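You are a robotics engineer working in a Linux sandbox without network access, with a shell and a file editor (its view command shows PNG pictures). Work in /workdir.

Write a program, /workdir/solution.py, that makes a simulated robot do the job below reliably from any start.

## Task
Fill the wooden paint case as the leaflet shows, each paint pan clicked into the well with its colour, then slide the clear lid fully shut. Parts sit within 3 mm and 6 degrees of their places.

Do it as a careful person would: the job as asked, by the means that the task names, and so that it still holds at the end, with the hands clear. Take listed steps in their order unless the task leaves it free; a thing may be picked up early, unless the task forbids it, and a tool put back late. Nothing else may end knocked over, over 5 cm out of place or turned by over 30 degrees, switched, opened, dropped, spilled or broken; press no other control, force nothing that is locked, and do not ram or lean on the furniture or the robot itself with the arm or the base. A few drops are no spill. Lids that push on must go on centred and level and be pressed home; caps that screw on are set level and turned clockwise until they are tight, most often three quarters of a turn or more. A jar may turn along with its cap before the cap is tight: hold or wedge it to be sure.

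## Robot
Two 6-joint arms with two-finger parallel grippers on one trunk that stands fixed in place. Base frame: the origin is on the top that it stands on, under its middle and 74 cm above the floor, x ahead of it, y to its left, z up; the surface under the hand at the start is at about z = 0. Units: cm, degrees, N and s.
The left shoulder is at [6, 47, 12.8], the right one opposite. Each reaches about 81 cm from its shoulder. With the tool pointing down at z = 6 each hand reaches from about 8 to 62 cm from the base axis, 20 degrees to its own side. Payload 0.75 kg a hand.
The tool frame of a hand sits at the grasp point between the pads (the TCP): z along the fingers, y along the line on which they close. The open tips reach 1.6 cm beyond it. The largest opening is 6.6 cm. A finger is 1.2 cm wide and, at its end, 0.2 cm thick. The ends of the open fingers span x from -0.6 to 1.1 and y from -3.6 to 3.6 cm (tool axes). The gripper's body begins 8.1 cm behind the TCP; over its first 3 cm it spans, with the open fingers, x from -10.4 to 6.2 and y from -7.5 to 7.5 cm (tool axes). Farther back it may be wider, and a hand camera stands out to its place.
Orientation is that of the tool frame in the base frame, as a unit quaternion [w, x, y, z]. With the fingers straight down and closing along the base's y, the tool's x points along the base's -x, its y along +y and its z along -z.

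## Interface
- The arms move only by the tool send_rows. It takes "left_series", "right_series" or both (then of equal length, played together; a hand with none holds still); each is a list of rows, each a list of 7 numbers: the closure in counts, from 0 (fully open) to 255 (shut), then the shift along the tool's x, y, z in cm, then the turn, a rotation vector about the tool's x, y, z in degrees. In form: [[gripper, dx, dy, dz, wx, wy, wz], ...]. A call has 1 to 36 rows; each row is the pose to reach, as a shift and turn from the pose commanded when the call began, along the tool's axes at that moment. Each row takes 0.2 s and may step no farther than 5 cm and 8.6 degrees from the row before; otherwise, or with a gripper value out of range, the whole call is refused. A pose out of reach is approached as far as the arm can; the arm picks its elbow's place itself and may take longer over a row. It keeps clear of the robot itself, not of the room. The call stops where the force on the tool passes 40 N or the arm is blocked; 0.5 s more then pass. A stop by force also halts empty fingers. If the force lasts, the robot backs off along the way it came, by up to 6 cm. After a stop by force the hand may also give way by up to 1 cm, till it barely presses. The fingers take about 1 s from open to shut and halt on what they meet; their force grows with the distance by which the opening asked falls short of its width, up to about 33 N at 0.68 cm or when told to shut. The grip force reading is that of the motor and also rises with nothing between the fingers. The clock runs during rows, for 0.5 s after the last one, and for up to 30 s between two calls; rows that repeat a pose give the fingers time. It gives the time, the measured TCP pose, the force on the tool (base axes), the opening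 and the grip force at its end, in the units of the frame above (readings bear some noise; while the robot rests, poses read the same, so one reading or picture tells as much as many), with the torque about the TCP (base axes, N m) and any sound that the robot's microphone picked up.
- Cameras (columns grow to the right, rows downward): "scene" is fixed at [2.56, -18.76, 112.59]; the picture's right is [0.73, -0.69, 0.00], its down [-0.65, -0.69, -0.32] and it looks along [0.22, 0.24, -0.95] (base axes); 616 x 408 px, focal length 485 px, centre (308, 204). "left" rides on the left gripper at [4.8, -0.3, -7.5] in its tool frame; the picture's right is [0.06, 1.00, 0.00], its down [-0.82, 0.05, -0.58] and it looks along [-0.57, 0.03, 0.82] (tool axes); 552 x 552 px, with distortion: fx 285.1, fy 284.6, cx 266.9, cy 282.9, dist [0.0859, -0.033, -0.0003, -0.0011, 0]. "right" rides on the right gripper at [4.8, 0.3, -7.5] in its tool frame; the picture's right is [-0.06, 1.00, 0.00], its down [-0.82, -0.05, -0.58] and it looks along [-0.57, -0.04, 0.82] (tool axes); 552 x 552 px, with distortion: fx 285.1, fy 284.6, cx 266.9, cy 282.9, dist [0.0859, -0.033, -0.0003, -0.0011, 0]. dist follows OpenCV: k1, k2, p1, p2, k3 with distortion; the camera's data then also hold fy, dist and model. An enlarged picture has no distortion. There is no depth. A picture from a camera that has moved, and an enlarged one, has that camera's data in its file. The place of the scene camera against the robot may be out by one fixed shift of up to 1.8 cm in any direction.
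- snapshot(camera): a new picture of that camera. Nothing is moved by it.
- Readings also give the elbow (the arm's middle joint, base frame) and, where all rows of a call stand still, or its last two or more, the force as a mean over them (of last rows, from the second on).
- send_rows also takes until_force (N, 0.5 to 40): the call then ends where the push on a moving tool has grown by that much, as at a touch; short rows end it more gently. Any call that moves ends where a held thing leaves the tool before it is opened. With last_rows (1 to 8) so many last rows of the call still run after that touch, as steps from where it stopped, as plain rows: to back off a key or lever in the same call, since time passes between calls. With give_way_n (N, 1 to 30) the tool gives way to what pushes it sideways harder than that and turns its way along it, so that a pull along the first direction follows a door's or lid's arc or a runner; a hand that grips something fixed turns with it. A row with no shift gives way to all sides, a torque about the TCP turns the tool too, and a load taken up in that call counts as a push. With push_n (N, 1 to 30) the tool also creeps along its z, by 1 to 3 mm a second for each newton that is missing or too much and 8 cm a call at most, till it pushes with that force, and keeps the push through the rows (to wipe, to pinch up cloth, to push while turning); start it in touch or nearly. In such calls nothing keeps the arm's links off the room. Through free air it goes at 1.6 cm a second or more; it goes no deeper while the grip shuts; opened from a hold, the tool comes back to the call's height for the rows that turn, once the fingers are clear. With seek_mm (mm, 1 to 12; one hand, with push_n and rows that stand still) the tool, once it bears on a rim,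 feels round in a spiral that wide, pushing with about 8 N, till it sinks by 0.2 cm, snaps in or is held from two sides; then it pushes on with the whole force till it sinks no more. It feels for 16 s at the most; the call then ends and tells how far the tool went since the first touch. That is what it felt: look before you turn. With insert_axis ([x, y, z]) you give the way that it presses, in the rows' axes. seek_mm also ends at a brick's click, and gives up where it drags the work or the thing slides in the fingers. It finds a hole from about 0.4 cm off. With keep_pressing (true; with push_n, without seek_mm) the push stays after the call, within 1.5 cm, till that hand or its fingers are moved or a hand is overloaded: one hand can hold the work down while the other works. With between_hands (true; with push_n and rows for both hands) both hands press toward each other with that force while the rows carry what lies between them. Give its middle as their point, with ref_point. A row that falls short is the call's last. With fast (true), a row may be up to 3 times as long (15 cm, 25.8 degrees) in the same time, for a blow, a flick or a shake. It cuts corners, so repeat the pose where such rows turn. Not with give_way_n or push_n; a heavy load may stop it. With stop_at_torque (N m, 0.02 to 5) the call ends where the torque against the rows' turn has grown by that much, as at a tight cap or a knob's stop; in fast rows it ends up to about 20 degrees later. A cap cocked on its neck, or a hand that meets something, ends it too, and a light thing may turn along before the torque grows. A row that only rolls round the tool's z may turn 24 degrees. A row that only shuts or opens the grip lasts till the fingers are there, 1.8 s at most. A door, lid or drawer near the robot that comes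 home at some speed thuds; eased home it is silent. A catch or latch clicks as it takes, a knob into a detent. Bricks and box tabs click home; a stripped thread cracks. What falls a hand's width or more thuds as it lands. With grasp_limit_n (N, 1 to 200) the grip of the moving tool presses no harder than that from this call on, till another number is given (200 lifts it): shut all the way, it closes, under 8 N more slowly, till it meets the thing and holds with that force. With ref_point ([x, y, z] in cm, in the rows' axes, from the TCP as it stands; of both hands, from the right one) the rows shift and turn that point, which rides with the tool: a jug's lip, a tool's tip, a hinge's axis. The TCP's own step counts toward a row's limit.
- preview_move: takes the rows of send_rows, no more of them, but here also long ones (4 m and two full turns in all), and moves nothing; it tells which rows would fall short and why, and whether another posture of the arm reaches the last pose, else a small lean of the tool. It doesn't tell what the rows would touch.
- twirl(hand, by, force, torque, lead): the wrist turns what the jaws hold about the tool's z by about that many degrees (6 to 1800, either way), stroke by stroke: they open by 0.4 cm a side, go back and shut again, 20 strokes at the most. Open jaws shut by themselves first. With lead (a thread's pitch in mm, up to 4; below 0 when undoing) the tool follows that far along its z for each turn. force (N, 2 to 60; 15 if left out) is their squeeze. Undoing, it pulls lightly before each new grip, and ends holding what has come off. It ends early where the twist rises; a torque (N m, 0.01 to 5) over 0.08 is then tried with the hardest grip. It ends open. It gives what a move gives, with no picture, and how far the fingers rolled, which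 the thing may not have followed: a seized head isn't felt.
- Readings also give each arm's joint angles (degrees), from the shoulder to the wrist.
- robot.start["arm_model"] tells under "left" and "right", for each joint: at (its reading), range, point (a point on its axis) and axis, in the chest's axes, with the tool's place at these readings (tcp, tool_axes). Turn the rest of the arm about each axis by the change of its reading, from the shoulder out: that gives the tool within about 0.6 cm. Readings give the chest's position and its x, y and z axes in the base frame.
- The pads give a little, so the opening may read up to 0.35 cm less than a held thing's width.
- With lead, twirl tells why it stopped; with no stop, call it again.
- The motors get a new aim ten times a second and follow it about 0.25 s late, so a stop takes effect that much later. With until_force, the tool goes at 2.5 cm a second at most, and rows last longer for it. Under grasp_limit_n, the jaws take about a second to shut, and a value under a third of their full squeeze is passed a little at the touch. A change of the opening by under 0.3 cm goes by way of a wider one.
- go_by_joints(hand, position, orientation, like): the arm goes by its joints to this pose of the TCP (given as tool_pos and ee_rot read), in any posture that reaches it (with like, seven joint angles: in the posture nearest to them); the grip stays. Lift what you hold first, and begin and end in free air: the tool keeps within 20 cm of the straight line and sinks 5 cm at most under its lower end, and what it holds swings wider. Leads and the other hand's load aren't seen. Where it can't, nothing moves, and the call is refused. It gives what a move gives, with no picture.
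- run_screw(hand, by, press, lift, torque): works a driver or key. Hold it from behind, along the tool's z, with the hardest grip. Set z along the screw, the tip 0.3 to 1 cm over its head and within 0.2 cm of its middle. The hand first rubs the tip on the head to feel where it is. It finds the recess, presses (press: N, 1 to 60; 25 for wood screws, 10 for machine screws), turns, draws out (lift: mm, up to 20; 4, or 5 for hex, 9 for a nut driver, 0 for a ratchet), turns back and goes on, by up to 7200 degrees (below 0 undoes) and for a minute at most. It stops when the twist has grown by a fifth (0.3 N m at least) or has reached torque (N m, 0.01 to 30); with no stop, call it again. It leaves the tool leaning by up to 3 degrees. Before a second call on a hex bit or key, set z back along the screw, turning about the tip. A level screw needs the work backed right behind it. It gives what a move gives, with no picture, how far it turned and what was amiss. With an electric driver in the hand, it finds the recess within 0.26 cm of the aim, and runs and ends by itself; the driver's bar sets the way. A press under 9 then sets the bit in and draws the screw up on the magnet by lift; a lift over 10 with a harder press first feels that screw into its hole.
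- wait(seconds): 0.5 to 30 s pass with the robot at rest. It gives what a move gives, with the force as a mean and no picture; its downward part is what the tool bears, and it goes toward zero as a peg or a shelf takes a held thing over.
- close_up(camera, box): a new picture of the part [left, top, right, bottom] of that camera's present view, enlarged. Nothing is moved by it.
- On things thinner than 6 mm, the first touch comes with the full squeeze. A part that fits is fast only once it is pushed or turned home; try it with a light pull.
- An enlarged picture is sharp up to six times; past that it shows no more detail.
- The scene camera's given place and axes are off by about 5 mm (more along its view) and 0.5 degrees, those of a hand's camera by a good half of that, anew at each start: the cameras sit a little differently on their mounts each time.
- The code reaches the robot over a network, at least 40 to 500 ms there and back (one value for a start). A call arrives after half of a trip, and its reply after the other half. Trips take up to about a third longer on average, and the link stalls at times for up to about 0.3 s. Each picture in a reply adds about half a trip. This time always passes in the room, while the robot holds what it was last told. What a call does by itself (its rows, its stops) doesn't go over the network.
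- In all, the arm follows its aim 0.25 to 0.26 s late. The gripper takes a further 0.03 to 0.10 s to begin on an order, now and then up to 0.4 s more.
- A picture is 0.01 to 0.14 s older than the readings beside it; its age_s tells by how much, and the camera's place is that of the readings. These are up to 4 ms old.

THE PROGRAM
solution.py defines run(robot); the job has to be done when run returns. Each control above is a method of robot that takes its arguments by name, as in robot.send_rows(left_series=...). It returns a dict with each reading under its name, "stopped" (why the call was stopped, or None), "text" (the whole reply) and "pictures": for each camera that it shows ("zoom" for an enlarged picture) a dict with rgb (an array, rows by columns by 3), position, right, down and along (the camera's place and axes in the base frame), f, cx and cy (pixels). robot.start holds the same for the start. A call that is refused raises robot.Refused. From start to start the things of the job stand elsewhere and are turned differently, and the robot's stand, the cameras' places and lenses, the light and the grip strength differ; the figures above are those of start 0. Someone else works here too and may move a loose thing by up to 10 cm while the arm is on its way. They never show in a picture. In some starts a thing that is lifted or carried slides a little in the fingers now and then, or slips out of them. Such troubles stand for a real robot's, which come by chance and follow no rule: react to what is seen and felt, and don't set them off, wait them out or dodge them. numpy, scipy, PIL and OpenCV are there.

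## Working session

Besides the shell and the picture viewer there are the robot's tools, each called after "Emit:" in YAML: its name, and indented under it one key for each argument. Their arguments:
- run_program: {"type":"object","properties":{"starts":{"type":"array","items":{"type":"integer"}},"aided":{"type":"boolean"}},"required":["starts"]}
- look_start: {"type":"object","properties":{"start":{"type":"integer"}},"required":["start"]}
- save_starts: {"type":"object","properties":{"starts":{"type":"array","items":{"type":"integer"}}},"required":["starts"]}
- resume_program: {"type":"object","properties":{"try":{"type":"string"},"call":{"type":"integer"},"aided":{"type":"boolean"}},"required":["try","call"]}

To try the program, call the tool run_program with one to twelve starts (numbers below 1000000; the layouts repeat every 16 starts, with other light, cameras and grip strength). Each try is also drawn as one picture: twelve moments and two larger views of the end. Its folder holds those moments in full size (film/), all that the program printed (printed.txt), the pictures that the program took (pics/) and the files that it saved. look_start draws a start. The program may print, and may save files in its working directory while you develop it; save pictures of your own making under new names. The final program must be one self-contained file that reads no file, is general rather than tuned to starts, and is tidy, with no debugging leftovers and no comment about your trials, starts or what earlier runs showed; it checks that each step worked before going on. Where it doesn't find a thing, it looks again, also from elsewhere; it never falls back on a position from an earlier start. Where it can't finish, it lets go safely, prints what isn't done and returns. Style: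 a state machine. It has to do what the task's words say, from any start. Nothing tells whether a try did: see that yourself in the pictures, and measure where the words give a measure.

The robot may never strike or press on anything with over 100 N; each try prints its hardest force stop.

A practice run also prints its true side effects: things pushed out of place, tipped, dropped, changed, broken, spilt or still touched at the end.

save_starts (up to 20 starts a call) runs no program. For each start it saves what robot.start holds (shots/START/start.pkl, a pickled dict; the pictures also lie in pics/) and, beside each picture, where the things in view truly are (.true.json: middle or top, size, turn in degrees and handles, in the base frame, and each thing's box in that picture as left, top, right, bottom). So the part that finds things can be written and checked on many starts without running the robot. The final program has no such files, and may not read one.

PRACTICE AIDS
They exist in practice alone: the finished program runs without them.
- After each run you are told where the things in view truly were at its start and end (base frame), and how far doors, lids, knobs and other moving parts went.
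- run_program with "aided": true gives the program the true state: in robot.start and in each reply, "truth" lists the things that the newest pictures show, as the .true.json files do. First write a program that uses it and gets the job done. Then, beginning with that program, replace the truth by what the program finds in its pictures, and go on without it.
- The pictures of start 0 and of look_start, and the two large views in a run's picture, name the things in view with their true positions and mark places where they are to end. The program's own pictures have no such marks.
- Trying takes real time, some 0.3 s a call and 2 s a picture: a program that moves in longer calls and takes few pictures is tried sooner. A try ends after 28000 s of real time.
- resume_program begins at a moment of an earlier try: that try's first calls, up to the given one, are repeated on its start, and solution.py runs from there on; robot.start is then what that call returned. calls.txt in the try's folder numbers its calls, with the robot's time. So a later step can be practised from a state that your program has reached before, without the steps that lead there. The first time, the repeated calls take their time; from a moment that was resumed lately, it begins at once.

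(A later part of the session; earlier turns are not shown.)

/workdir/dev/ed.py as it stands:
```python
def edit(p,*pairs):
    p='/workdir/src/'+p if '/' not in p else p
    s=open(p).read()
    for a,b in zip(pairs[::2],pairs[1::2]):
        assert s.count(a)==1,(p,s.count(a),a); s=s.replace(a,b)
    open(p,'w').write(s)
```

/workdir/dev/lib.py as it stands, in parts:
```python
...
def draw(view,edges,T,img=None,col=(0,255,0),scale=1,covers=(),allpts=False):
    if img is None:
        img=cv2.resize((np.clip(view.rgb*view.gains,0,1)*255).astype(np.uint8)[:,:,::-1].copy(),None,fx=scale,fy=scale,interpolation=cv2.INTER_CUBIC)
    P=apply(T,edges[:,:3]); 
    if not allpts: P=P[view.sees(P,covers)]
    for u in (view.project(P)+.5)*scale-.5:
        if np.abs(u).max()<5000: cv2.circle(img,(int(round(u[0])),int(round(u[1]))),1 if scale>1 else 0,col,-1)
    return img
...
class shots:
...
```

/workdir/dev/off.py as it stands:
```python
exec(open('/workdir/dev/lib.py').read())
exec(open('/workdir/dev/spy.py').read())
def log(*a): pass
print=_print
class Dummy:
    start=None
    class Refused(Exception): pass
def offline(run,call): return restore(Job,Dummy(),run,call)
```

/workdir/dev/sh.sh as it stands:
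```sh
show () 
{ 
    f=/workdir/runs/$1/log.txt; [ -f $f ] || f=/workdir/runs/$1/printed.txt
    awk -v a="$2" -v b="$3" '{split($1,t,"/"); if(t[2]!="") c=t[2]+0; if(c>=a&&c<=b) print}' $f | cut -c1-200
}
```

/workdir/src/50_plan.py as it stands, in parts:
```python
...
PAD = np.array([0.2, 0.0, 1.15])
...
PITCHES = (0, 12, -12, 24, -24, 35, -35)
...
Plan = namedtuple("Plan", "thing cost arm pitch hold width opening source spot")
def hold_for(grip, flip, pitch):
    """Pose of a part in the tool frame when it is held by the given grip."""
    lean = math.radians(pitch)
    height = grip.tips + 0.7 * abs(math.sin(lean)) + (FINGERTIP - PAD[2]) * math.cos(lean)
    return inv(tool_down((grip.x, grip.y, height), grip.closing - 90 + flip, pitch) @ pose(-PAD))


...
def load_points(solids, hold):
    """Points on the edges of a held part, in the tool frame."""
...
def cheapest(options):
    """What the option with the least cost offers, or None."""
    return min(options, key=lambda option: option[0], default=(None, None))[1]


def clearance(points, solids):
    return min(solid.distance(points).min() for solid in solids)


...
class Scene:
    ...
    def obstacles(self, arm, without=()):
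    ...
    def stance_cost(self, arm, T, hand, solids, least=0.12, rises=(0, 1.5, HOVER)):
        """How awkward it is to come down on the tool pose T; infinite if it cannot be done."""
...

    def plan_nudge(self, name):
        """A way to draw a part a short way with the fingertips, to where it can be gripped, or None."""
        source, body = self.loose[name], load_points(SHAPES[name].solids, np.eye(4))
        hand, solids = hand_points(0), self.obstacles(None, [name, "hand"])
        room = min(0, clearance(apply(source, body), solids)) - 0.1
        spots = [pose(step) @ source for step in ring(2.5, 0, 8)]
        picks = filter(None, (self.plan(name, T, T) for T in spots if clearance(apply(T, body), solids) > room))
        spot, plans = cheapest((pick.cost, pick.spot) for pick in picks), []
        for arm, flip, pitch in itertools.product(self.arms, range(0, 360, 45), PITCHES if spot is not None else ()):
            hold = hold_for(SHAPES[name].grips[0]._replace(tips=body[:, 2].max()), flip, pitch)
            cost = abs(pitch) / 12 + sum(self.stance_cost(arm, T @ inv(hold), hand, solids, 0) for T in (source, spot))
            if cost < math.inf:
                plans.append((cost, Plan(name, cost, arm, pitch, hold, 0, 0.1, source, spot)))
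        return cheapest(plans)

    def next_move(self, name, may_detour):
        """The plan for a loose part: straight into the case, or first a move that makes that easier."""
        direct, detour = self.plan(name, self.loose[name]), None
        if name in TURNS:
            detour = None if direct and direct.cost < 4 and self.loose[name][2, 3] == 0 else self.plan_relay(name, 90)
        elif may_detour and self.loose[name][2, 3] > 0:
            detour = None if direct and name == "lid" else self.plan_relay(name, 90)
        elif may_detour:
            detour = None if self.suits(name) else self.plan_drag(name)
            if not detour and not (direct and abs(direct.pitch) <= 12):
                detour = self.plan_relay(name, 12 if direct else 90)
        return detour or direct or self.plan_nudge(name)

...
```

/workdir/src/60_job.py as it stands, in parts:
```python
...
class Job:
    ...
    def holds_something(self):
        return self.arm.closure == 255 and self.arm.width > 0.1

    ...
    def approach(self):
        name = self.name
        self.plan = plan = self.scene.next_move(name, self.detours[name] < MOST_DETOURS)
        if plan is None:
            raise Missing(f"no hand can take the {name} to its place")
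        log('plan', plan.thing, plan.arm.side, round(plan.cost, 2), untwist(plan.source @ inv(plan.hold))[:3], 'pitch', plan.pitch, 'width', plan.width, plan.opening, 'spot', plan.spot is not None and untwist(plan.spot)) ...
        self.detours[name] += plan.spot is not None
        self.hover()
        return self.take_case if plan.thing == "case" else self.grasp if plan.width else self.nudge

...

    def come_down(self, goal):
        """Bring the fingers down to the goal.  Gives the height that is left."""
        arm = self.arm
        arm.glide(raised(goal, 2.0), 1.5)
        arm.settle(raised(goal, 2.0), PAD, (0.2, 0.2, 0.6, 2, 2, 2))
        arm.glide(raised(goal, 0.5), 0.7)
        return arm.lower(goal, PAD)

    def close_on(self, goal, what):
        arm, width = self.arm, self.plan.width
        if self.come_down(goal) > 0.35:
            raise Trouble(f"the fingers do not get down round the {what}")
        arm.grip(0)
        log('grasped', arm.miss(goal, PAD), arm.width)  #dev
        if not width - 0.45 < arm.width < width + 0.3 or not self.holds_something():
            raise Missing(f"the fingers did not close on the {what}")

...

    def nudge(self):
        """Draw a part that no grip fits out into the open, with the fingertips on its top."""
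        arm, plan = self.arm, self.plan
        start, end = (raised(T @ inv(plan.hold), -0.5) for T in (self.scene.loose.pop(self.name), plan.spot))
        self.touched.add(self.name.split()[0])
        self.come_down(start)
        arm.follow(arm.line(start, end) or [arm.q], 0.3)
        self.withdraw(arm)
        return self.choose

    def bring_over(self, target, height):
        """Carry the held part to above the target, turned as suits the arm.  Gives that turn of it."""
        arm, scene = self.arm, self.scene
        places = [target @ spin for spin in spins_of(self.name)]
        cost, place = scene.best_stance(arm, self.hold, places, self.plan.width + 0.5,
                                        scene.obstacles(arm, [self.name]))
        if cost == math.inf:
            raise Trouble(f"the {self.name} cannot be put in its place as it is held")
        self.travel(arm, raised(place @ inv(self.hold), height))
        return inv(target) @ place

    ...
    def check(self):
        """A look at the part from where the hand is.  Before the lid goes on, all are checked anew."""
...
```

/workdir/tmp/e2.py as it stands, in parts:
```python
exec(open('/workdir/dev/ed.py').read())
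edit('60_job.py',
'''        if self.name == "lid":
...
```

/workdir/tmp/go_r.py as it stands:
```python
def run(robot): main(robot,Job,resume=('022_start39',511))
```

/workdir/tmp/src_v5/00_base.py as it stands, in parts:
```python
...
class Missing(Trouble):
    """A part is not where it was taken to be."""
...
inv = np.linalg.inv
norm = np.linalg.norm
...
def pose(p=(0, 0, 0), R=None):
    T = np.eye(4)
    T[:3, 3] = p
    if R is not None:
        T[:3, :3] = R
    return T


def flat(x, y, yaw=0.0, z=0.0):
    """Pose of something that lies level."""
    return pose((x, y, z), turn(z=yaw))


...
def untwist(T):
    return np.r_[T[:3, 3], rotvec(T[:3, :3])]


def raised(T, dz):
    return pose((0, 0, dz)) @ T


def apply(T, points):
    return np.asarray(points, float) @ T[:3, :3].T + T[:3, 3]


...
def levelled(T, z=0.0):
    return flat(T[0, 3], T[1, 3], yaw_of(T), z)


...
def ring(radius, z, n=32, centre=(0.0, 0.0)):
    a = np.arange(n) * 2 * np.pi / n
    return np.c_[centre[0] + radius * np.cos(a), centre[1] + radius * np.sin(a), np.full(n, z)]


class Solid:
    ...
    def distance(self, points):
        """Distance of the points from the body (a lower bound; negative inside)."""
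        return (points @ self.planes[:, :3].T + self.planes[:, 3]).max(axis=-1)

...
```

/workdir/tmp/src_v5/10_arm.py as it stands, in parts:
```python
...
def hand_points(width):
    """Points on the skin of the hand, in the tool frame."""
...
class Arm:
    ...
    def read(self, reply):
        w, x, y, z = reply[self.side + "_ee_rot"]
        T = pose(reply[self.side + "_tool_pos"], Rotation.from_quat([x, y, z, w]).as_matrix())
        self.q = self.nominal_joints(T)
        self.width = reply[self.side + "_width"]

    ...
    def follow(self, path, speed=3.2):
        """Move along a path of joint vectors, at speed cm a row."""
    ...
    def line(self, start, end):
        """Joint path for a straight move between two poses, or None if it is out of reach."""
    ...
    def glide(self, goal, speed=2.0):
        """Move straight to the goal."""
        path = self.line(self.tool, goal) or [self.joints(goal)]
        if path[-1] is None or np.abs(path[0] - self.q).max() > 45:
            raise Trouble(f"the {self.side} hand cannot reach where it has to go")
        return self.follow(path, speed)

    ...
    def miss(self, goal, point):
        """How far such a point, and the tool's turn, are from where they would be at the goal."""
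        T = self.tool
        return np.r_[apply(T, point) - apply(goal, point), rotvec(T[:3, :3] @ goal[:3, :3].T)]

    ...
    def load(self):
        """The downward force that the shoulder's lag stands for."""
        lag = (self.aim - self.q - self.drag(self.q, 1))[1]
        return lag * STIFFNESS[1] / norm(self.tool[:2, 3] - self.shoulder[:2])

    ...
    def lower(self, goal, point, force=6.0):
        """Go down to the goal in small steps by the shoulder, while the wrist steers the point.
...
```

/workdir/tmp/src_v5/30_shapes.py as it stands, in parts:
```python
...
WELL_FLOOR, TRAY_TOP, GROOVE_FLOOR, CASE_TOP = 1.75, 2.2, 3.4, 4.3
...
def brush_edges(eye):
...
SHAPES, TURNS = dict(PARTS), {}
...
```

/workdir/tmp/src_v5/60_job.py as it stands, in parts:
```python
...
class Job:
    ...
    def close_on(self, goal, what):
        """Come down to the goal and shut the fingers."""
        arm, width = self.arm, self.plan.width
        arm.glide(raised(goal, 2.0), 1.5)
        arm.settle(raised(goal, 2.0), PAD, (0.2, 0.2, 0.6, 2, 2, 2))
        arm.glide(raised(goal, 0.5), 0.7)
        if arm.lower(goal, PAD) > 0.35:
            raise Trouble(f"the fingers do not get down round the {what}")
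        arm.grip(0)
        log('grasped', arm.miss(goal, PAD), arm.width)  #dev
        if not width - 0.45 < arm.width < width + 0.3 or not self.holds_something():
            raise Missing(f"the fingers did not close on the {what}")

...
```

View /workdir/runs/024_start39/film.png

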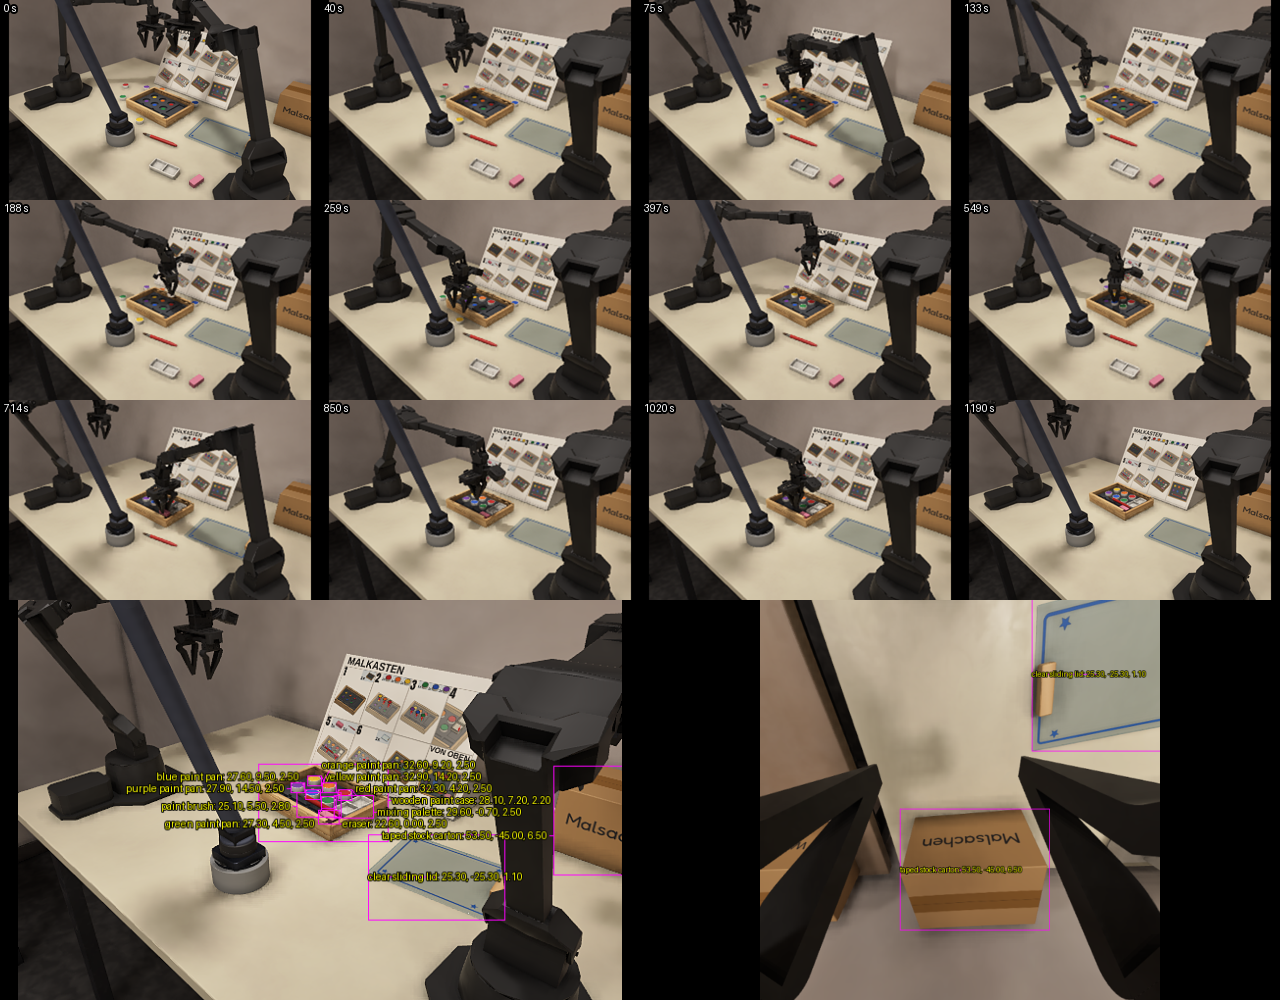

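```bash
cd /workdir; cat > tmp/e3.py <<'E'
exec(open('/workdir/dev/ed.py').read())
s=open('/workdir/src/50_plan.py').read()
a=s.index('    def plan_nudge'); b=s.index('    def next_move')
s=s[:a]+'''    def way_out(self, name):
        """The first of two short slides that bring a part the farthest from what hems it in."""
        source, solids = self.loose[name], self.obstacles(None, [name, "hand"])
        body = apply(levelled(source, min(source[2, 3], TRAY_TOP)), load_points(SHAPES[name].solids, np.eye(4)))
        room = min(0, clearance(body, solids)) - 0.1
        steps = np.concatenate([ring(length, 0, 8) for length in (2, 4, 6)]) @ source[:3, :3].T

        def free(start):
            return [step for step in steps if clearance(np.linspace(body, body + step, 5) + start, solids) > room]

        def crowding(shift):
            return sum(np.maximum(0, 2 - solid.distance(body + shift)).mean() for solid in solids)

        return cheapest((crowding(first + second) + 0.03 * norm(first) + 0.04 * norm(second), first)
                        for first in free(0) for second in [np.zeros(3), *free(first)])

    def plan_nudge(self, name):
        """A way to draw a part that no grip fits into the open with the fingertips, or None."""
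        source, step, part = self.loose[name], self.way_out(name), SHAPES[name]
        if step is None:
            return None
        hand, solids, spot = hand_points(0), self.obstacles(None, [name, "hand"]), pose(step) @ source
        top, plans = part.grips[0]._replace(tips=part.solids[0].points[:, 2].max()), []
        for arm, flip, pitch in itertools.product(self.arms, range(0, 360, 45), PITCHES):
            hold = hold_for(top, flip, pitch)
            cost = abs(pitch) / 12 + sum(self.stance_cost(arm, T @ inv(hold), hand, solids, 0) for T in (source, spot))
            if cost < math.inf:
                plans.append((cost, Plan(name, cost, arm, pitch, hold, 0, 0.1, source, spot)))
        return cheapest(plans)

'''+s[b:]
open('/workdir/src/50_plan.py','w').write(s)
s=open('/workdir/src/60_job.py').read()
a=s.index('    def nudge'); b=s.index('    def bring_over')
s=s[:a]+'''    def nudge(self):
        """Feel for the top of a part that no grip fits, and draw it along with the fingertips."""
        arm, plan = self.arm, self.plan
        top = plan.source @ inv(plan.hold)
        self.touched.add(self.name.split()[0])
        arm.glide(raised(top, 1.5), 1.2)
        if arm.lower(raised(top, -2.0), PAD, 4.0) > 0.1:
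            start = raised(arm.tool, -0.4)
            arm.follow(arm.line(start, plan.spot @ inv(plan.source) @ start) or [arm.q], 0.3)
        raise Missing(f"the {self.name} lay where no grip fits")

'''+s[b:]
open('/workdir/src/60_job.py','w').write(s)
edit('60_job.py','''    def come_down(self, goal):
        """Bring the fingers down to the goal.  Gives the height that is left."""
        arm = self.arm
''','''    def close_on(self, goal, what):
        """Come down to the goal and shut the fingers."""
        arm, width = self.arm, self.plan.width
''','''        return arm.lower(goal, PAD)

    def close_on(self, goal, what):
        arm, width = self.arm, self.plan.width
        if self.come_down(goal) > 0.35:
''','''        if arm.lower(goal, PAD) > 0.35:
''')
E
python3 tmp/e3.py; cat > tmp/t3.py <<'E'
exec(open('/workdir/dev/off.py').read())
job,_=offline('022_start39',513); sc=job.scene
for x,y,z,a in ((3.95,-6.73,1.8,-1),(3.4,-7,2.2,0),(3.4,-7,3.3,0),(-2.6,-7,2.2,0),(-0.6,-7,2.2,0),(0,7,2.2,0),(0,9.2,0,0)):
    sc.loose['brush']=sc.case@flat(x,y,a,z); t=time.time(); p=sc.plan_nudge('brush')
    print((x,y,z),p and (p.arm.side,round(p.cost,2),p.pitch,untwist(inv(sc.case)@p.spot)),round(time.time()-t,1))
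E
python3 tmp/t3.py; source dev/sh.sh; show 024_start39 650 720 | grep -v "line \|STATE choose\|STATE recover\|lower\|locate\| case (" | cut -c1-150 | tail -42
```

```text
(3.95, -6.73, 1.8) ('right', np.float64(2.66), 0, array([  3.85, -12.73,   1.8 ,   0.  ,   0.  ,  -1.  ])) 0.7
(3.4, -7, 2.2) ('left', np.float64(3.24), 0, array([  7.64, -11.24,   2.2 ,   0.  ,   0.  ,   0.  ])) 0.4
(3.4, -7, 3.3) ('left', np.float64(2.03), 0, array([  7.64, -11.24,   3.3 ,   0.  ,   0.  ,   0.  ])) 0.4
(-2.6, -7, 2.2) ('left', np.float64(3.24), 0, array([  1.64, -11.24,   2.2 ,   0.  ,   0.  ,   0.  ])) 0.4
(-0.6, -7, 2.2) ('left', np.float64(3.24), 0, array([  3.64, -11.24,   2.2 ,   0.  ,   0.  ,   0.  ])) 0.4
(0, 7, 2.2) ('right', np.float64(4.41), 12, array([ 4.24, 11.24,  2.2 ,  0.  ,  0.  ,  0.  ])) 0.3
(0, 9.2, 0) None 0.4
Trouble: no hand can take the brush to its place.
1097/664 STATE search brush
1098/666 found brush [ 17.49   1.13   3.17   0.     0.   -89.66]
1098/666    truth brush [ 6.2 -2.1  2.8] yaw 0.0 tilt 144 [2.0, 3.6] case [24.0, 4.0, 2.2] -90.0 0
1098/666 STATE approach brush
1098/666 plan brush right 3.07 [17.5  -0.17  5.05] pitch 0 width 1.2 3.2 spot False
1106/668 STATE grasp brush
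1106/669 part [ 0.42  0.03  0.21 -1.37  3.91  0.44] 0.68 55
1113/674 grasped [-0.97  0.11  0.1  -0.38  0.33  0.33] 0.98
1114/675 STATE carry brush
1116/677 held [ 0.73  0.14 -0.98  0.47 -2.64  0.47] 0.68 50 5
1116/677 case None
1116/677 STATE regain_case brush
1118/678    >> ['stopped in row 6 (right hand): the held thing left the tool; the commanded pose is now the measured one']
1118/678 no view right 52.22457003656678 69.89368782935814 17 8.35931205850685 0
1123/680 STATE carry brush
Trouble: the brush cannot be put in its place as it is held.
1128/684 STATE search brush
1132/686 found brush [ 25.56   4.07   2.1   -0.    -0.   -93.98]
1132/686    truth brush [6.   2.12 2.8 ] yaw 0.0 tilt 30 [2.0, 3.6] case [28.0, 7.2, 2.2] -94.0 0
1132/686 STATE approach brush
1132/686 plan brush left 3.52 [25.44  2.37  4.9 ] pitch 0 width 0 0.1 spot [ 25.56   6.57   2.1   -0.    -0.   -93.98]
1141/688 STATE nudge brush
1152/695 STATE search brush
1154/697 found brush [ 25.47   5.01   2.28  -0.    -0.   -94.14]
1154/697    truth brush [5.21 1.96 2.8 ] yaw -1.0 tilt 36 [2.0, 3.6] case [28.0, 7.2, 2.2] -94.0 0
1154/697 STATE approach brush
1154/697 plan brush left 1.78 [25.35  3.32  5.08] pitch 0 width 0 0.1 spot [ 25.47   7.51   2.28  -0.    -0.   -94.14]
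1157/698 STATE nudge brush
1170/707 STATE search brush
1172/709 found brush [ 25.64   5.55   2.3   -0.    -0.   -93.68]
1172/709    truth brush [4.6  2.12 2.8 ] yaw -1.0 tilt 36 [2.0, 3.6] case [28.0, 7.2, 2.2] -94.0 0
1172/709 STATE approach brush
1172/709 plan brush left 11.45 [25.72  6.84  4.41] pitch 35 width 1.2 2.2 spot False
1175/710 STATE grasp brush
1175/711 part [ 0.18  0.1  -0.37  2.35 -0.83 -0.54] 1.0 117
1179/714    >> ['heard: pop']
1180/715    >> ['heard: snap']
Trouble: the fingers do not get down round the brush.
1181/716 STATE give_up brush
1181/716 STATE finish brush
Not in place: brush, lid.
```

```bash
cd /workdir; cat > tmp/e4.py <<'E'
exec(open('/workdir/dev/ed.py').read())
edit('50_plan.py','''        room = min(0, clearance(body, solids)) - 0.1
        steps = np.concatenate([ring(length, 0, 8) for length in (2, 4, 6)]) @ source[:3, :3].T

        def free(start):
            return [step for step in steps if clearance(np.linspace(body, body + step, 5) + start, solids) > room]
''','''        rooms = [(solid, min(0, clearance(body, [solid])) - 0.15) for solid in solids]
        steps = np.concatenate([ring(length, 0, 8) for length in (2, 4, 6)]) @ source[:3, :3].T

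        def free(start):
            sweeps = ((step, np.linspace(body, body + step, 20) + start) for step in steps)
            return [step for step, sweep in sweeps if all(clearance(sweep, [solid]) > room for solid, room in rooms)]
''')
E
python3 tmp/e4.py; python3 tmp/t3.py; grep -h " grasped " runs/02[02]_*/log.txt runs/018_*/log.txt | python3 -c "
import sys,re,numpy as np
R=[[float(x) for x in re.findall(r'-?\d+\.\d*(?:e-?\d+)?',l.split('grasped')[1])] for l in sys.stdin]
R=np.array([r for r in R if len(r)==7]); d=np.hypot(R[:,0],R[:,1]); k=np.argsort(-d)[:12]; np.set_printoptions(suppress=True,precision=2); print(len(R)); print(np.c_[d[k],R[k]])"
```

```text
(3.95, -6.73, 1.8) ('right', np.float64(5.3), 0, array([-2.05, -6.63,  1.8 ,  0.  ,  0.  , -1.  ])) 0.5
(3.4, -7, 2.2) ('left', np.float64(6.43), 0, array([-2.6, -7. ,  2.2,  0. ,  0. ,  0. ])) 0.4
(3.4, -7, 3.3) ('left', np.float64(4.03), 0, array([-2.6, -7. ,  3.3,  0. ,  0. ,  0. ])) 0.4
(-2.6, -7, 2.2) ('left', np.float64(3.27), 0, array([-2.6, -5. ,  2.2,  0. ,  0. ,  0. ])) 0.4
(-0.6, -7, 2.2) ('left', np.float64(6.43), 0, array([-2.6, -7. ,  2.2,  0. ,  0. ,  0. ])) 0.4
(0, 7, 2.2) ('left', np.float64(6.67), 0, array([-2. ,  7. ,  2.2,  0. ,  0. ,  0. ])) 0.3
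(0, 9.2, 0) None 0.6
246
[[ 0.46 -0.43 -0.15  0.1   0.03  0.18 -0.38  1.13]
 [ 0.34 -0.04 -0.34 -0.41 -0.93  0.04 -0.11  1.12]
 [ 0.28  0.21  0.18  0.1   0.21  0.18 -0.41  1.57]
 [ 0.27 -0.05 -0.27 -0.27 -1.26  0.14  0.57  1.89]
 [ 0.24 -0.24  0.01 -0.05  0.63  0.57 -0.07  1.52]
 [ 0.22  0.11  0.19  0.15 -0.61  0.19  0.01  0.22]
 [ 0.2   0.2   0.04  0.08  0.11 -0.14 -0.2   3.06]
 [ 0.2   0.07 -0.19  0.01  0.05  0.12  0.08  3.05]
 [ 0.19  0.07  0.18 -0.06 -0.4   0.01  0.05  1.09]
 [ 0.19 -0.16 -0.1  -0.01  0.08  0.36 -0.37  3.04]
 [ 0.18 -0.04 -0.18  0.08  0.13  0.32  0.05  3.02]
 [ 0.18 -0.03 -0.18 -0.03  0.73  0.13  0.06  3.03]]grep: runs/018_*/log.txt: No such file or directory
```

```bash
cd /workdir; cat > tmp/e5.py <<'E'
exec(open('/workdir/dev/ed.py').read())
edit('60_job.py','''        if not width - 0.45 < arm.width < width + 0.3 or not self.holds_something():
''','''        centred = norm(arm.miss(goal, PAD)[:2]) < 0.6
        if not (centred and self.holds_something() and width - 0.45 < arm.width < width + 0.3):
''')
E
python3 tmp/e5.py; dev/build.sh dev/spy.py tmp/go_r.py
```

```text
(no output)
```

Emit:
resume_program:
  try: "runs/022_start39"
  call: 511
  aided: true

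```text
start 39: the program ran to its end; ended at 1042 s after 127 calls; force stops 0; side effects: none; picture: runs/025_start39/film.png
truly, at the start (base frame, cm): wooden paint case middle [24.0, 4.0, 2.2], turned -90.0 degrees; mixing palette middle [-1.0, -22.0, 0.8], turned 11.0 degrees; paint brush middle [8.4, -10.8, 0.6], turned -78.0 degrees; eraser middle [1.5, -31.7, 0.8], turned -6.0 degrees; clear sliding lid middle [25.3, -25.3, 1.1], turned -83.0 degrees; yellow paint pan middle [11.6, 2.7, 0.8], turned 32.0 degrees; orange paint pan middle [37.3, 15.1, 0.8], turned -83.0 degrees; red paint pan middle [28.6, 32.0, 0.8], turned 147.0 degrees; purple paint pan middle [34.1, 22.4, 0.8], turned -63.0 degrees; blue paint pan middle [37.1, -4.8, 0.8], turned 93.0 degrees; green paint pan middle [19.5, 22.8, 0.8], turned 103.0 degrees; leaflet middle [51.3, 3.8, 13.3], turned -89.0 degrees
truly, at the end (base frame, cm): wooden paint case middle [24.0, 4.0, 2.2], turned -90.0 degrees; mixing palette middle [25.9, -3.8, 2.5], turned -90.0 degrees; paint brush middle [17.3, 5.6, 2.8], turned -90.0 degrees; eraser middle [19.1, -3.5, 2.5], turned 90.0 degrees; clear sliding lid middle [25.3, -25.3, 1.1], turned -83.0 degrees; yellow paint pan middle [28.4, 11.3, 2.5], turned -28.0 degrees; orange paint pan middle [28.4, 6.3, 2.5], turned 99.0 degrees; red paint pan middle [28.4, 1.3, 2.5], turned -170.0 degrees; purple paint pan middle [23.4, 11.3, 2.5], turned -97.0 degrees; blue paint pan middle [23.4, 6.3, 2.5], turned -128.0 degrees; green paint pan middle [23.4, 1.3, 2.5], turned 132.0 degrees; taped stock carton middle [53.5, -45.0, 6.5], turned -88.0 degrees
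Trouble: the brush lay where no grip fits.
Trouble: the brush lay where no grip fits.
Trouble: the brush lay where no grip fits.
Trouble: the brush lay where no grip fits.
Trouble: the brush lay where no grip fits.
Trouble: the brush lay where no grip fits.
Trouble: the brush lay where no grip fits.
Trouble: the brush lay where no grip fits.
Not in place: brush, lid.
```

```bash
cd /workdir; source dev/sh.sh; show 025_start39 511 720 | grep -v "line \|STATE \|locate\| case (" | cut -c1-150 | head -90
```

```text
747/513 found brush [ 17.94  -0.07   2.1   -0.    -0.   -90.65]
747/513    truth brush [ 6.8 -1.8  3.2] yaw -1.0 tilt 37 [1.7, 4.7] case [24.0, 4.0, 2.2] -90.0 0
747/513 plan brush left 4.16 [17.92 -1.77  4.9 ] pitch 0 width 0 0.1 spot [ 18.01   5.93   2.1   -0.    -0.   -90.65]
774/516    lower [-0.08  0.03  3.56  0.12  0.06 -0.35] 0.4
775/517    lower [ 0.05 -0.14  3.23 -0.36 -0.1  -0.04] 1.4
776/518    lower [ 0.01 -0.01  2.93  0.28  0.07  0.21] 0.9
777/519    lower [ 0.01  0.05  2.61  0.61  0.07 -0.21] 1.1
778/520    lower [0.03 0.01 2.6  0.52 0.15 0.12] 3.8
779/521    lower [ 0.08 -0.01  2.57  0.52 -0.01  0.11] 6.4
Trouble: the brush lay where no grip fits.
791/528 found brush [ 17.93   0.62   1.96  -0.    -0.   -91.01]
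791/528    truth brush [ 6.  -1.8  2.8] yaw -1.0 tilt 36 [2.0, 3.6] case [24.0, 4.0, 2.2] -90.0 0
791/528 plan brush left 4.33 [17.9  -1.08  4.76] pitch 0 width 0 0.1 spot [ 18.03   6.62   1.96  -0.    -0.   -91.01]
813/530    lower [ 0.07  0.12  3.51 -0.11 -0.01  0.13] 2.6
814/531    lower [0.06 0.08 3.07 0.13 0.08 0.04] 0.8
815/532    lower [-0.01  0.08  2.64  0.37  0.16 -0.05] 0.1
816/533    lower [-0.1  -0.1   2.42  0.12  0.08  0.02] 0.9
817/534    lower [-0.02 -0.09  2.23  0.29 -0.08 -0.06] 2.0
818/535    lower [-0.02 -0.08  2.18  0.45 -0.08 -0.06] 4.1
Trouble: the brush lay where no grip fits.
830/542 found brush [ 17.88   3.67   2.51  -0.    -0.   -90.97]
830/542    truth brush [ 3.1 -1.7  2.8] yaw -2.0 tilt 36 [2.0, 3.6] case [24.0, 4.0, 2.2] -90.0 0
830/542 plan brush right 4.46 [17.86  2.37  5.31] pitch 0 width 0 0.1 spot [ 17.91   5.67   2.51  -0.    -0.   -90.97]
858/545    lower [-0.07  0.01  3.6  -0.13  0.16  0.13] -0.4
859/546    lower [-0.04  0.15  3.42  0.2   0.15  0.15] 1.2
860/547    lower [ 0.03 -0.12  2.93 -0.92  0.03 -0.32] -1.0
861/548    lower [-0.06  0.02  2.66 -0.53  0.26  0.19] 0.6
862/549    lower [ 0.03  0.08  2.35 -0.85  0.11  0.04] -1.3
863/550    lower [ 0.03  0.07  2.32 -0.84  0.11 -0.12] 1.9
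864/551    lower [-0.1   0.    1.94 -1.24  0.52 -0.03] 1.2
865/552    lower [-0.05 -0.05  1.7  -1.49  0.45  0.06] 1.9
866/553    lower [-0.05 -0.03  1.69 -1.49  0.45  0.06] 4.6
Trouble: the brush lay where no grip fits.
875/560 found brush [ 18.13   4.11   1.93  -0.    -0.   -91.31]
875/560    truth brush [ 2.7 -1.7  2.8] yaw -2.0 tilt 36 [2.0, 3.6] case [24.0, 4.0, 2.2] -90.0 0
875/560 plan brush right 4.3 [18.1   2.81  4.73] pitch 0 width 0 0.1 spot [ 18.17   6.11   1.93  -0.    -0.   -91.31]
897/562    lower [-0.04  0.02  3.63  0.2  -0.17  0.27] 2.2
898/563    lower [-0.05  0.01  3.21 -0.04 -0.08  0.29] 1.5
899/564    lower [-0.01 -0.03  2.66 -0.35  0.26 -0.26] -0.7
900/565    lower [ 0.04  0.07  2.55 -0.12  0.18 -0.09] 1.5
901/566    lower [ 0.1   0.02  2.3  -0.53  0.11  0.08] 1.1
902/567    lower [ 0.11  0.02  2.3  -0.44  0.03 -0.15] 4.8
Trouble: the brush lay where no grip fits.
911/574 found brush [ 17.68   4.49   2.05   0.     0.   -89.03]
911/574    truth brush [ 2.1 -2.1  2.8] yaw 0.0 tilt 36 [2.0, 3.6] case [24.0, 4.0, 2.2] -90.0 0
911/574 plan brush left 6.55 [17.71  2.79  4.85] pitch 0 width 0 0.1 spot [ 17.64   6.49   2.05   0.     0.   -89.03]
941/577    lower [-0.07  0.05  3.59 -0.03 -0.05 -0.17] 2.1
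942/578    lower [-0.07  0.11  3.16  0.45  0.12 -0.09] 0.4
942/579    lower [-0.03  0.01  2.82  0.45  0.13  0.06] -0.3
943/580    lower [-0.01 -0.11  2.6   0.28  0.13  0.05] 0.7
944/581    lower [-0.02 -0.02  2.25  0.77  0.14 -0.04] 0.3
945/582    lower [ 0.    0.01  2.11  1.01  0.23 -0.04] 1.7
946/583    lower [ 0.01 -0.02  2.1   1.01  0.23 -0.03] 4.8
Trouble: the brush lay where no grip fits.
955/590 found brush [ 17.64   4.93   2.32   0.     0.   -89.93]
955/590    truth brush [ 1.8 -2.1  2.8] yaw 0.0 tilt 36 [2.0, 3.6] case [24.0, 4.0, 2.2] -90.0 0
955/590 plan brush left 6.05 [17.64  3.23  5.12] pitch 0 width 0 0.1 spot [ 17.64   6.93   2.32   0.     0.   -89.93]
978/592    lower [ 0.09 -0.01  3.56 -0.02 -0.05  0.24] 0.1
979/593    lower [ 0.1  -0.05  3.28  0.14 -0.05 -0.09] 0.0
980/594    lower [-0.04  0.01  2.9   0.46  0.44  0.07] -0.2
981/595    lower [-0.02  0.05  2.66  0.78  0.29  0.07] 0.7
982/596    lower [-0.01 -0.03  2.37  0.95 -0.03 -0.27] 0.4
982/597    lower [-0.03  0.02  2.07  1.27  0.14 -0.27] 0.5
983/598    lower [ 0.03 -0.1   1.85  1.02  0.54  0.13] 1.1
984/599    lower [ 0.02 -0.11  1.83  1.18  0.38  0.13] 3.9
985/600    lower [ 0.03 -0.11  1.83  1.19  0.38 -0.11] 7.8
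Trouble: the brush lay where no grip fits.
994/607 found brush [ 17.61   5.26   2.36  -0.    -0.   -90.02]
994/607    truth brush [ 1.5 -2.1  2.8] yaw 0.0 tilt 36 [2.0, 3.6] case [24.0, 4.0, 2.2] -90.0 0
994/607 plan brush left 5.65 [17.61  3.56  5.16] pitch 0 width 0 0.1 spot [ 17.61   7.26   2.36  -0.    -0.   -90.02]
998/609    lower [-0.01 -0.    3.53 -0.1  -0.13 -0.16] 1.1
999/610    lower [-0.11  0.01  3.17  0.38  0.2  -0.  ] -0.7
1000/611    lower [ 0.03 -0.    2.86  0.39  0.04 -0.02] 0.3
1001/612    lower [ 0.1  -0.03  2.56  0.55  0.05  0.06] 0.0
1002/613    lower [ 0.01 -0.02  2.2   0.95  0.3   0.14] -1.3
1003/614    lower [ 0.02  0.07  1.87  1.35  0.23 -0.03] -1.0
1004/615    lower [ 0.04  0.02  1.79  1.35  0.23 -0.04] 1.3
1004/616    lower [ 0.04 -0.    1.77  1.19  0.23 -0.04] 5.6
Trouble: the brush lay where no grip fits.
1014/623 found brush [ 17.62   5.43   2.36  -0.    -0.   -90.12]
1014/623    truth brush [ 1.2 -2.1  2.8] yaw 0.0 tilt 36 [2.0, 3.6] case [24.0, 4.0, 2.2] -90.0 0
1014/623 plan brush right 2.9 [17.61  4.13  5.16] pitch 0 width 0 0.1 spot [ 19.62   5.42   2.36  -0.    -0.   -90.12]
1024/626    lower [ 0.06 -0.02  3.52 -0.03 -0.1  -0.1 ] 0.2
1025/627    lower [ 0.04 -0.09  3.12 -0.44 -0.02  0.24] -0.4
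1026/628    lower [ 0.03  0.18  2.94  0.38 -0.02  0.03] 2.4
1027/629    lower [-0.03 -0.12  2.43 -0.83  0.24 -0.05] -0.1
1028/630    lower [ 0.01 -0.    2.24 -0.75  0.16 -0.04] -0.0
1029/631    lower [-0.02 -0.01  1.86 -0.83  0.25 -0.02] 0.6
1030/632    lower [ 0.04  0.1   1.87 -0.75  0.16 -0.02] 2.0
1031/633    lower [ 0.04  0.11  1.87 -0.75  0.16 -0.02] 4.7
```

```bash
cd /workdir; sed -i 's/start = raised(arm.tool, -0.4)/start = raised(arm.tool, -1.1)/' src/60_job.py; dev/build.sh dev/spy.py tmp/go_r.py; grep -n "raised(arm.tool, -1.1)" solution.py
```

```text
1816:            start = raised(arm.tool, -1.1)
```

Emit:
resume_program:
  try: "runs/022_start39"
  call: 511
  aided: true

```text
start 39: the program ran to its end; ended at 1021 s after 130 calls; force stops 0; side effects: none; picture: runs/026_start39/film.png
truly, at the start (base frame, cm): wooden paint case middle [24.0, 4.0, 2.2], turned -90.0 degrees; mixing palette middle [-1.0, -22.0, 0.8], turned 11.0 degrees; paint brush middle [8.4, -10.8, 0.6], turned -78.0 degrees; eraser middle [1.5, -31.7, 0.8], turned -6.0 degrees; clear sliding lid middle [25.3, -25.3, 1.1], turned -83.0 degrees; yellow paint pan middle [11.6, 2.7, 0.8], turned 32.0 degrees; orange paint pan middle [37.3, 15.1, 0.8], turned -83.0 degrees; red paint pan middle [28.6, 32.0, 0.8], turned 147.0 degrees; purple paint pan middle [34.1, 22.4, 0.8], turned -63.0 degrees; blue paint pan middle [37.1, -4.8, 0.8], turned 93.0 degrees; green paint pan middle [19.5, 22.8, 0.8], turned 103.0 degrees; leaflet middle [51.3, 3.8, 13.3], turned -89.0 degrees
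truly, at the end (base frame, cm): wooden paint case middle [24.0, 4.0, 2.2], turned -90.0 degrees; mixing palette middle [25.9, -3.8, 2.5], turned -90.0 degrees; paint brush middle [17.3, 6.1, 2.8], turned -90.0 degrees; eraser middle [19.1, -3.5, 2.5], turned 90.0 degrees; clear sliding lid middle [25.3, -25.3, 1.1], turned -83.0 degrees; yellow paint pan middle [28.4, 11.3, 2.5], turned -28.0 degrees; orange paint pan middle [28.4, 6.3, 2.5], turned 99.0 degrees; red paint pan middle [28.4, 1.3, 2.5], turned -170.0 degrees; purple paint pan middle [23.4, 11.3, 2.5], turned -97.0 degrees; blue paint pan middle [23.4, 6.3, 2.5], turned -128.0 degrees; green paint pan middle [23.4, 1.3, 2.5], turned 132.0 degrees; taped stock carton middle [53.5, -45.0, 6.5], turned -88.0 degrees
Trouble: the brush lay where no grip fits.
Trouble: the brush lay where no grip fits.
Trouble: the brush lay where no grip fits.
Trouble: the brush lay where no grip fits.
Trouble: the brush lay where no grip fits.
Trouble: the brush lay where no grip fits.
Trouble: the brush lay where no grip fits.
Trouble: the brush lay where no grip fits.
Not in place: brush, lid.
```

```bash
cd /workdir; source dev/sh.sh; show 026_start39 511 720 | grep "truth\|plan\|found" | cut -c1-130; cat > tmp/t4.py <<'E'
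exec(open('/workdir/dev/off.py').read())
run='026_start39'; C=pickle.load(open(f'/workdir/runs/{run}/check.pkl','rb')); S=shots(run)
c=[c for c in C if C[c]['state']=='approach'][-1]; job,_=offline(run,c); sc=job.scene
print(untwist(inv(sc.case)@sc.loose['brush']))
v=S[max(k for k in S if k<=c)]
cv2.imwrite('/workdir/tmp/a.png',np.hstack([draw(v,brush_edges(apply(inv(sc.loose['brush']),v.eye)),sc.loose['brush'])]))
for y in (-6.9,-6.7,-6.5,-6.3,-6.1,-5.9):
    sc.loose['brush']=sc.case@flat(-2.1,y,0,2.2); p=sc.plan('brush',sc.loose['brush']); print(y,p and (p.arm.side,p.pitch,round(p.cost,1),p.opening))
E
python3 tmp/t4.py
```

```text
747/513 found brush [ 17.94  -0.07   2.1   -0.    -0.   -90.65]
747/513    truth brush [ 6.8 -1.8  3.2] yaw -1.0 tilt 37 [1.7, 4.7] case [24.0, 4.0, 2.2] -90.0 0
747/513 plan brush left 4.16 [17.92 -1.77  4.9 ] pitch 0 width 0 0.1 spot [ 18.01   5.93   2.1   -0.    -0.   -90.65]
789/527 found brush [ 17.99   2.1    2.39  -0.    -0.   -90.95]
789/527    truth brush [ 4.7 -1.8  2.8] yaw -2.0 tilt 36 [2.0, 3.6] case [24.0, 4.0, 2.2] -90.0 0
789/527 plan brush left 3.83 [17.97  0.4   5.19] pitch 0 width 0 0.1 spot [ 18.06   6.1    2.39  -0.    -0.   -90.95]
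827/543 found brush [ 17.8    4.38   2.32  -0.    -0.   -91.56]
827/543    truth brush [ 2.4 -1.9  2.8] yaw -2.0 tilt 36 [2.0, 3.6] case [24.0, 4.0, 2.2] -90.0 0
827/543 plan brush left 5.46 [17.76  2.68  5.12] pitch 0 width 0 0.1 spot [ 17.86   6.38   2.32  -0.    -0.   -91.56]
863/559 found brush [ 17.72   5.43   2.16  -0.    -0.   -91.14]
863/559    truth brush [ 1.2 -1.9  2.8] yaw -1.0 tilt 36 [2.0, 3.6] case [24.0, 4.0, 2.2] -90.0 0
863/559 plan brush left 2.93 [17.69  3.73  4.96] pitch 0 width 0 0.1 spot [ 19.72   5.39   2.16  -0.    -0.   -91.14]
901/575 found brush [ 17.65   5.49   2.59  -0.    -0.   -91.02]
901/575    truth brush [ 1.3 -2.   2.8] yaw -1.0 tilt 21 [2.0, 3.6] case [24.0, 4.0, 2.2] -90.0 0
901/575 plan brush left 2.71 [17.62  3.79  5.39] pitch 0 width 0 0.1 spot [ 19.65   5.45   2.59  -0.    -0.   -91.02]
940/592 found brush [ 17.91   5.43   2.42  -0.    -0.   -90.52]
940/592    truth brush [ 1.3 -1.7  2.8] yaw -1.0 tilt 72 [2.0, 3.6] case [24.0, 4.0, 2.2] -90.0 0
940/592 plan brush left 2.22 [17.89  3.73  5.22] pitch 0 width 0 0.1 spot [ 19.91   5.41   2.42  -0.    -0.   -90.52]
978/609 found brush [ 17.97   5.21   2.59   0.     0.   -89.54]
978/609    truth brush [ 1.6 -1.8  2.8] yaw 0.0 tilt 72 [2.0, 3.6] case [24.0, 4.0, 2.2] -90.0 0
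978/609 plan brush left 3.47 [17.98  3.51  5.39] pitch 0 width 0 0.1 spot [ 17.95   7.21   2.59   0.     0.   -89.54]
998/626 found brush [ 17.81   6.23   2.38   0.     0.   -89.42]
998/626    truth brush [ 0.5 -1.9  2.8] yaw 0.0 tilt 72 [2.0, 3.6] case [24.0, 4.0, 2.2] -90.0 0
998/626 plan brush left 2.36 [17.82  4.53  5.18] pitch 0 width 0 0.1 spot [ 19.81   6.25   2.38   0.     0.   -89.42]
[-2.33 -6.77  2.38  0.    0.    0.19]
-6.9 None
-6.7 None
-6.5 None
-6.3 None
-6.1 None
-5.9 None
```

View /workdir/tmp/a.png

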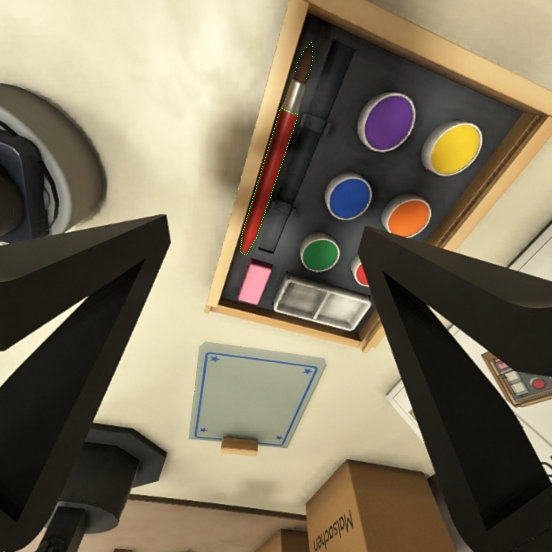

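```bash
cd /workdir; cat > tmp/e6.py <<'E'
exec(open('/workdir/dev/ed.py').read())
s=open('/workdir/src/50_plan.py').read()
a=s.index('    def way_out'); b=s.index('    def next_move')
open('/workdir/src/50_plan.py','w').write(s[:a]+s[b:])
s=open('/workdir/src/60_job.py').read()
a=s.index('    def nudge'); b=s.index('    def bring_over')
open('/workdir/src/60_job.py','w').write(s[:a]+s[b:])
edit('50_plan.py',' or self.plan_nudge(name)','')
edit('60_job.py',' if plan.width else self.nudge','')
E
python3 tmp/e6.py; diff -r tmp/src_v5 src | grep -c '^[<>]'; grep -n nudge src/*; dev/build.sh; grep -n "log(\|[^a-z]tr(\|checkpoint(" solution.py; python3 -m pyflakes solution.py 2>&1 | head; wc -l solution.py
```

```text
70
723:        shade = np.log(self.sample(pixels) + 0.03) @ tint.astype(np.float32)
python3.13: No module named pyflakes
2062 solution.py
```

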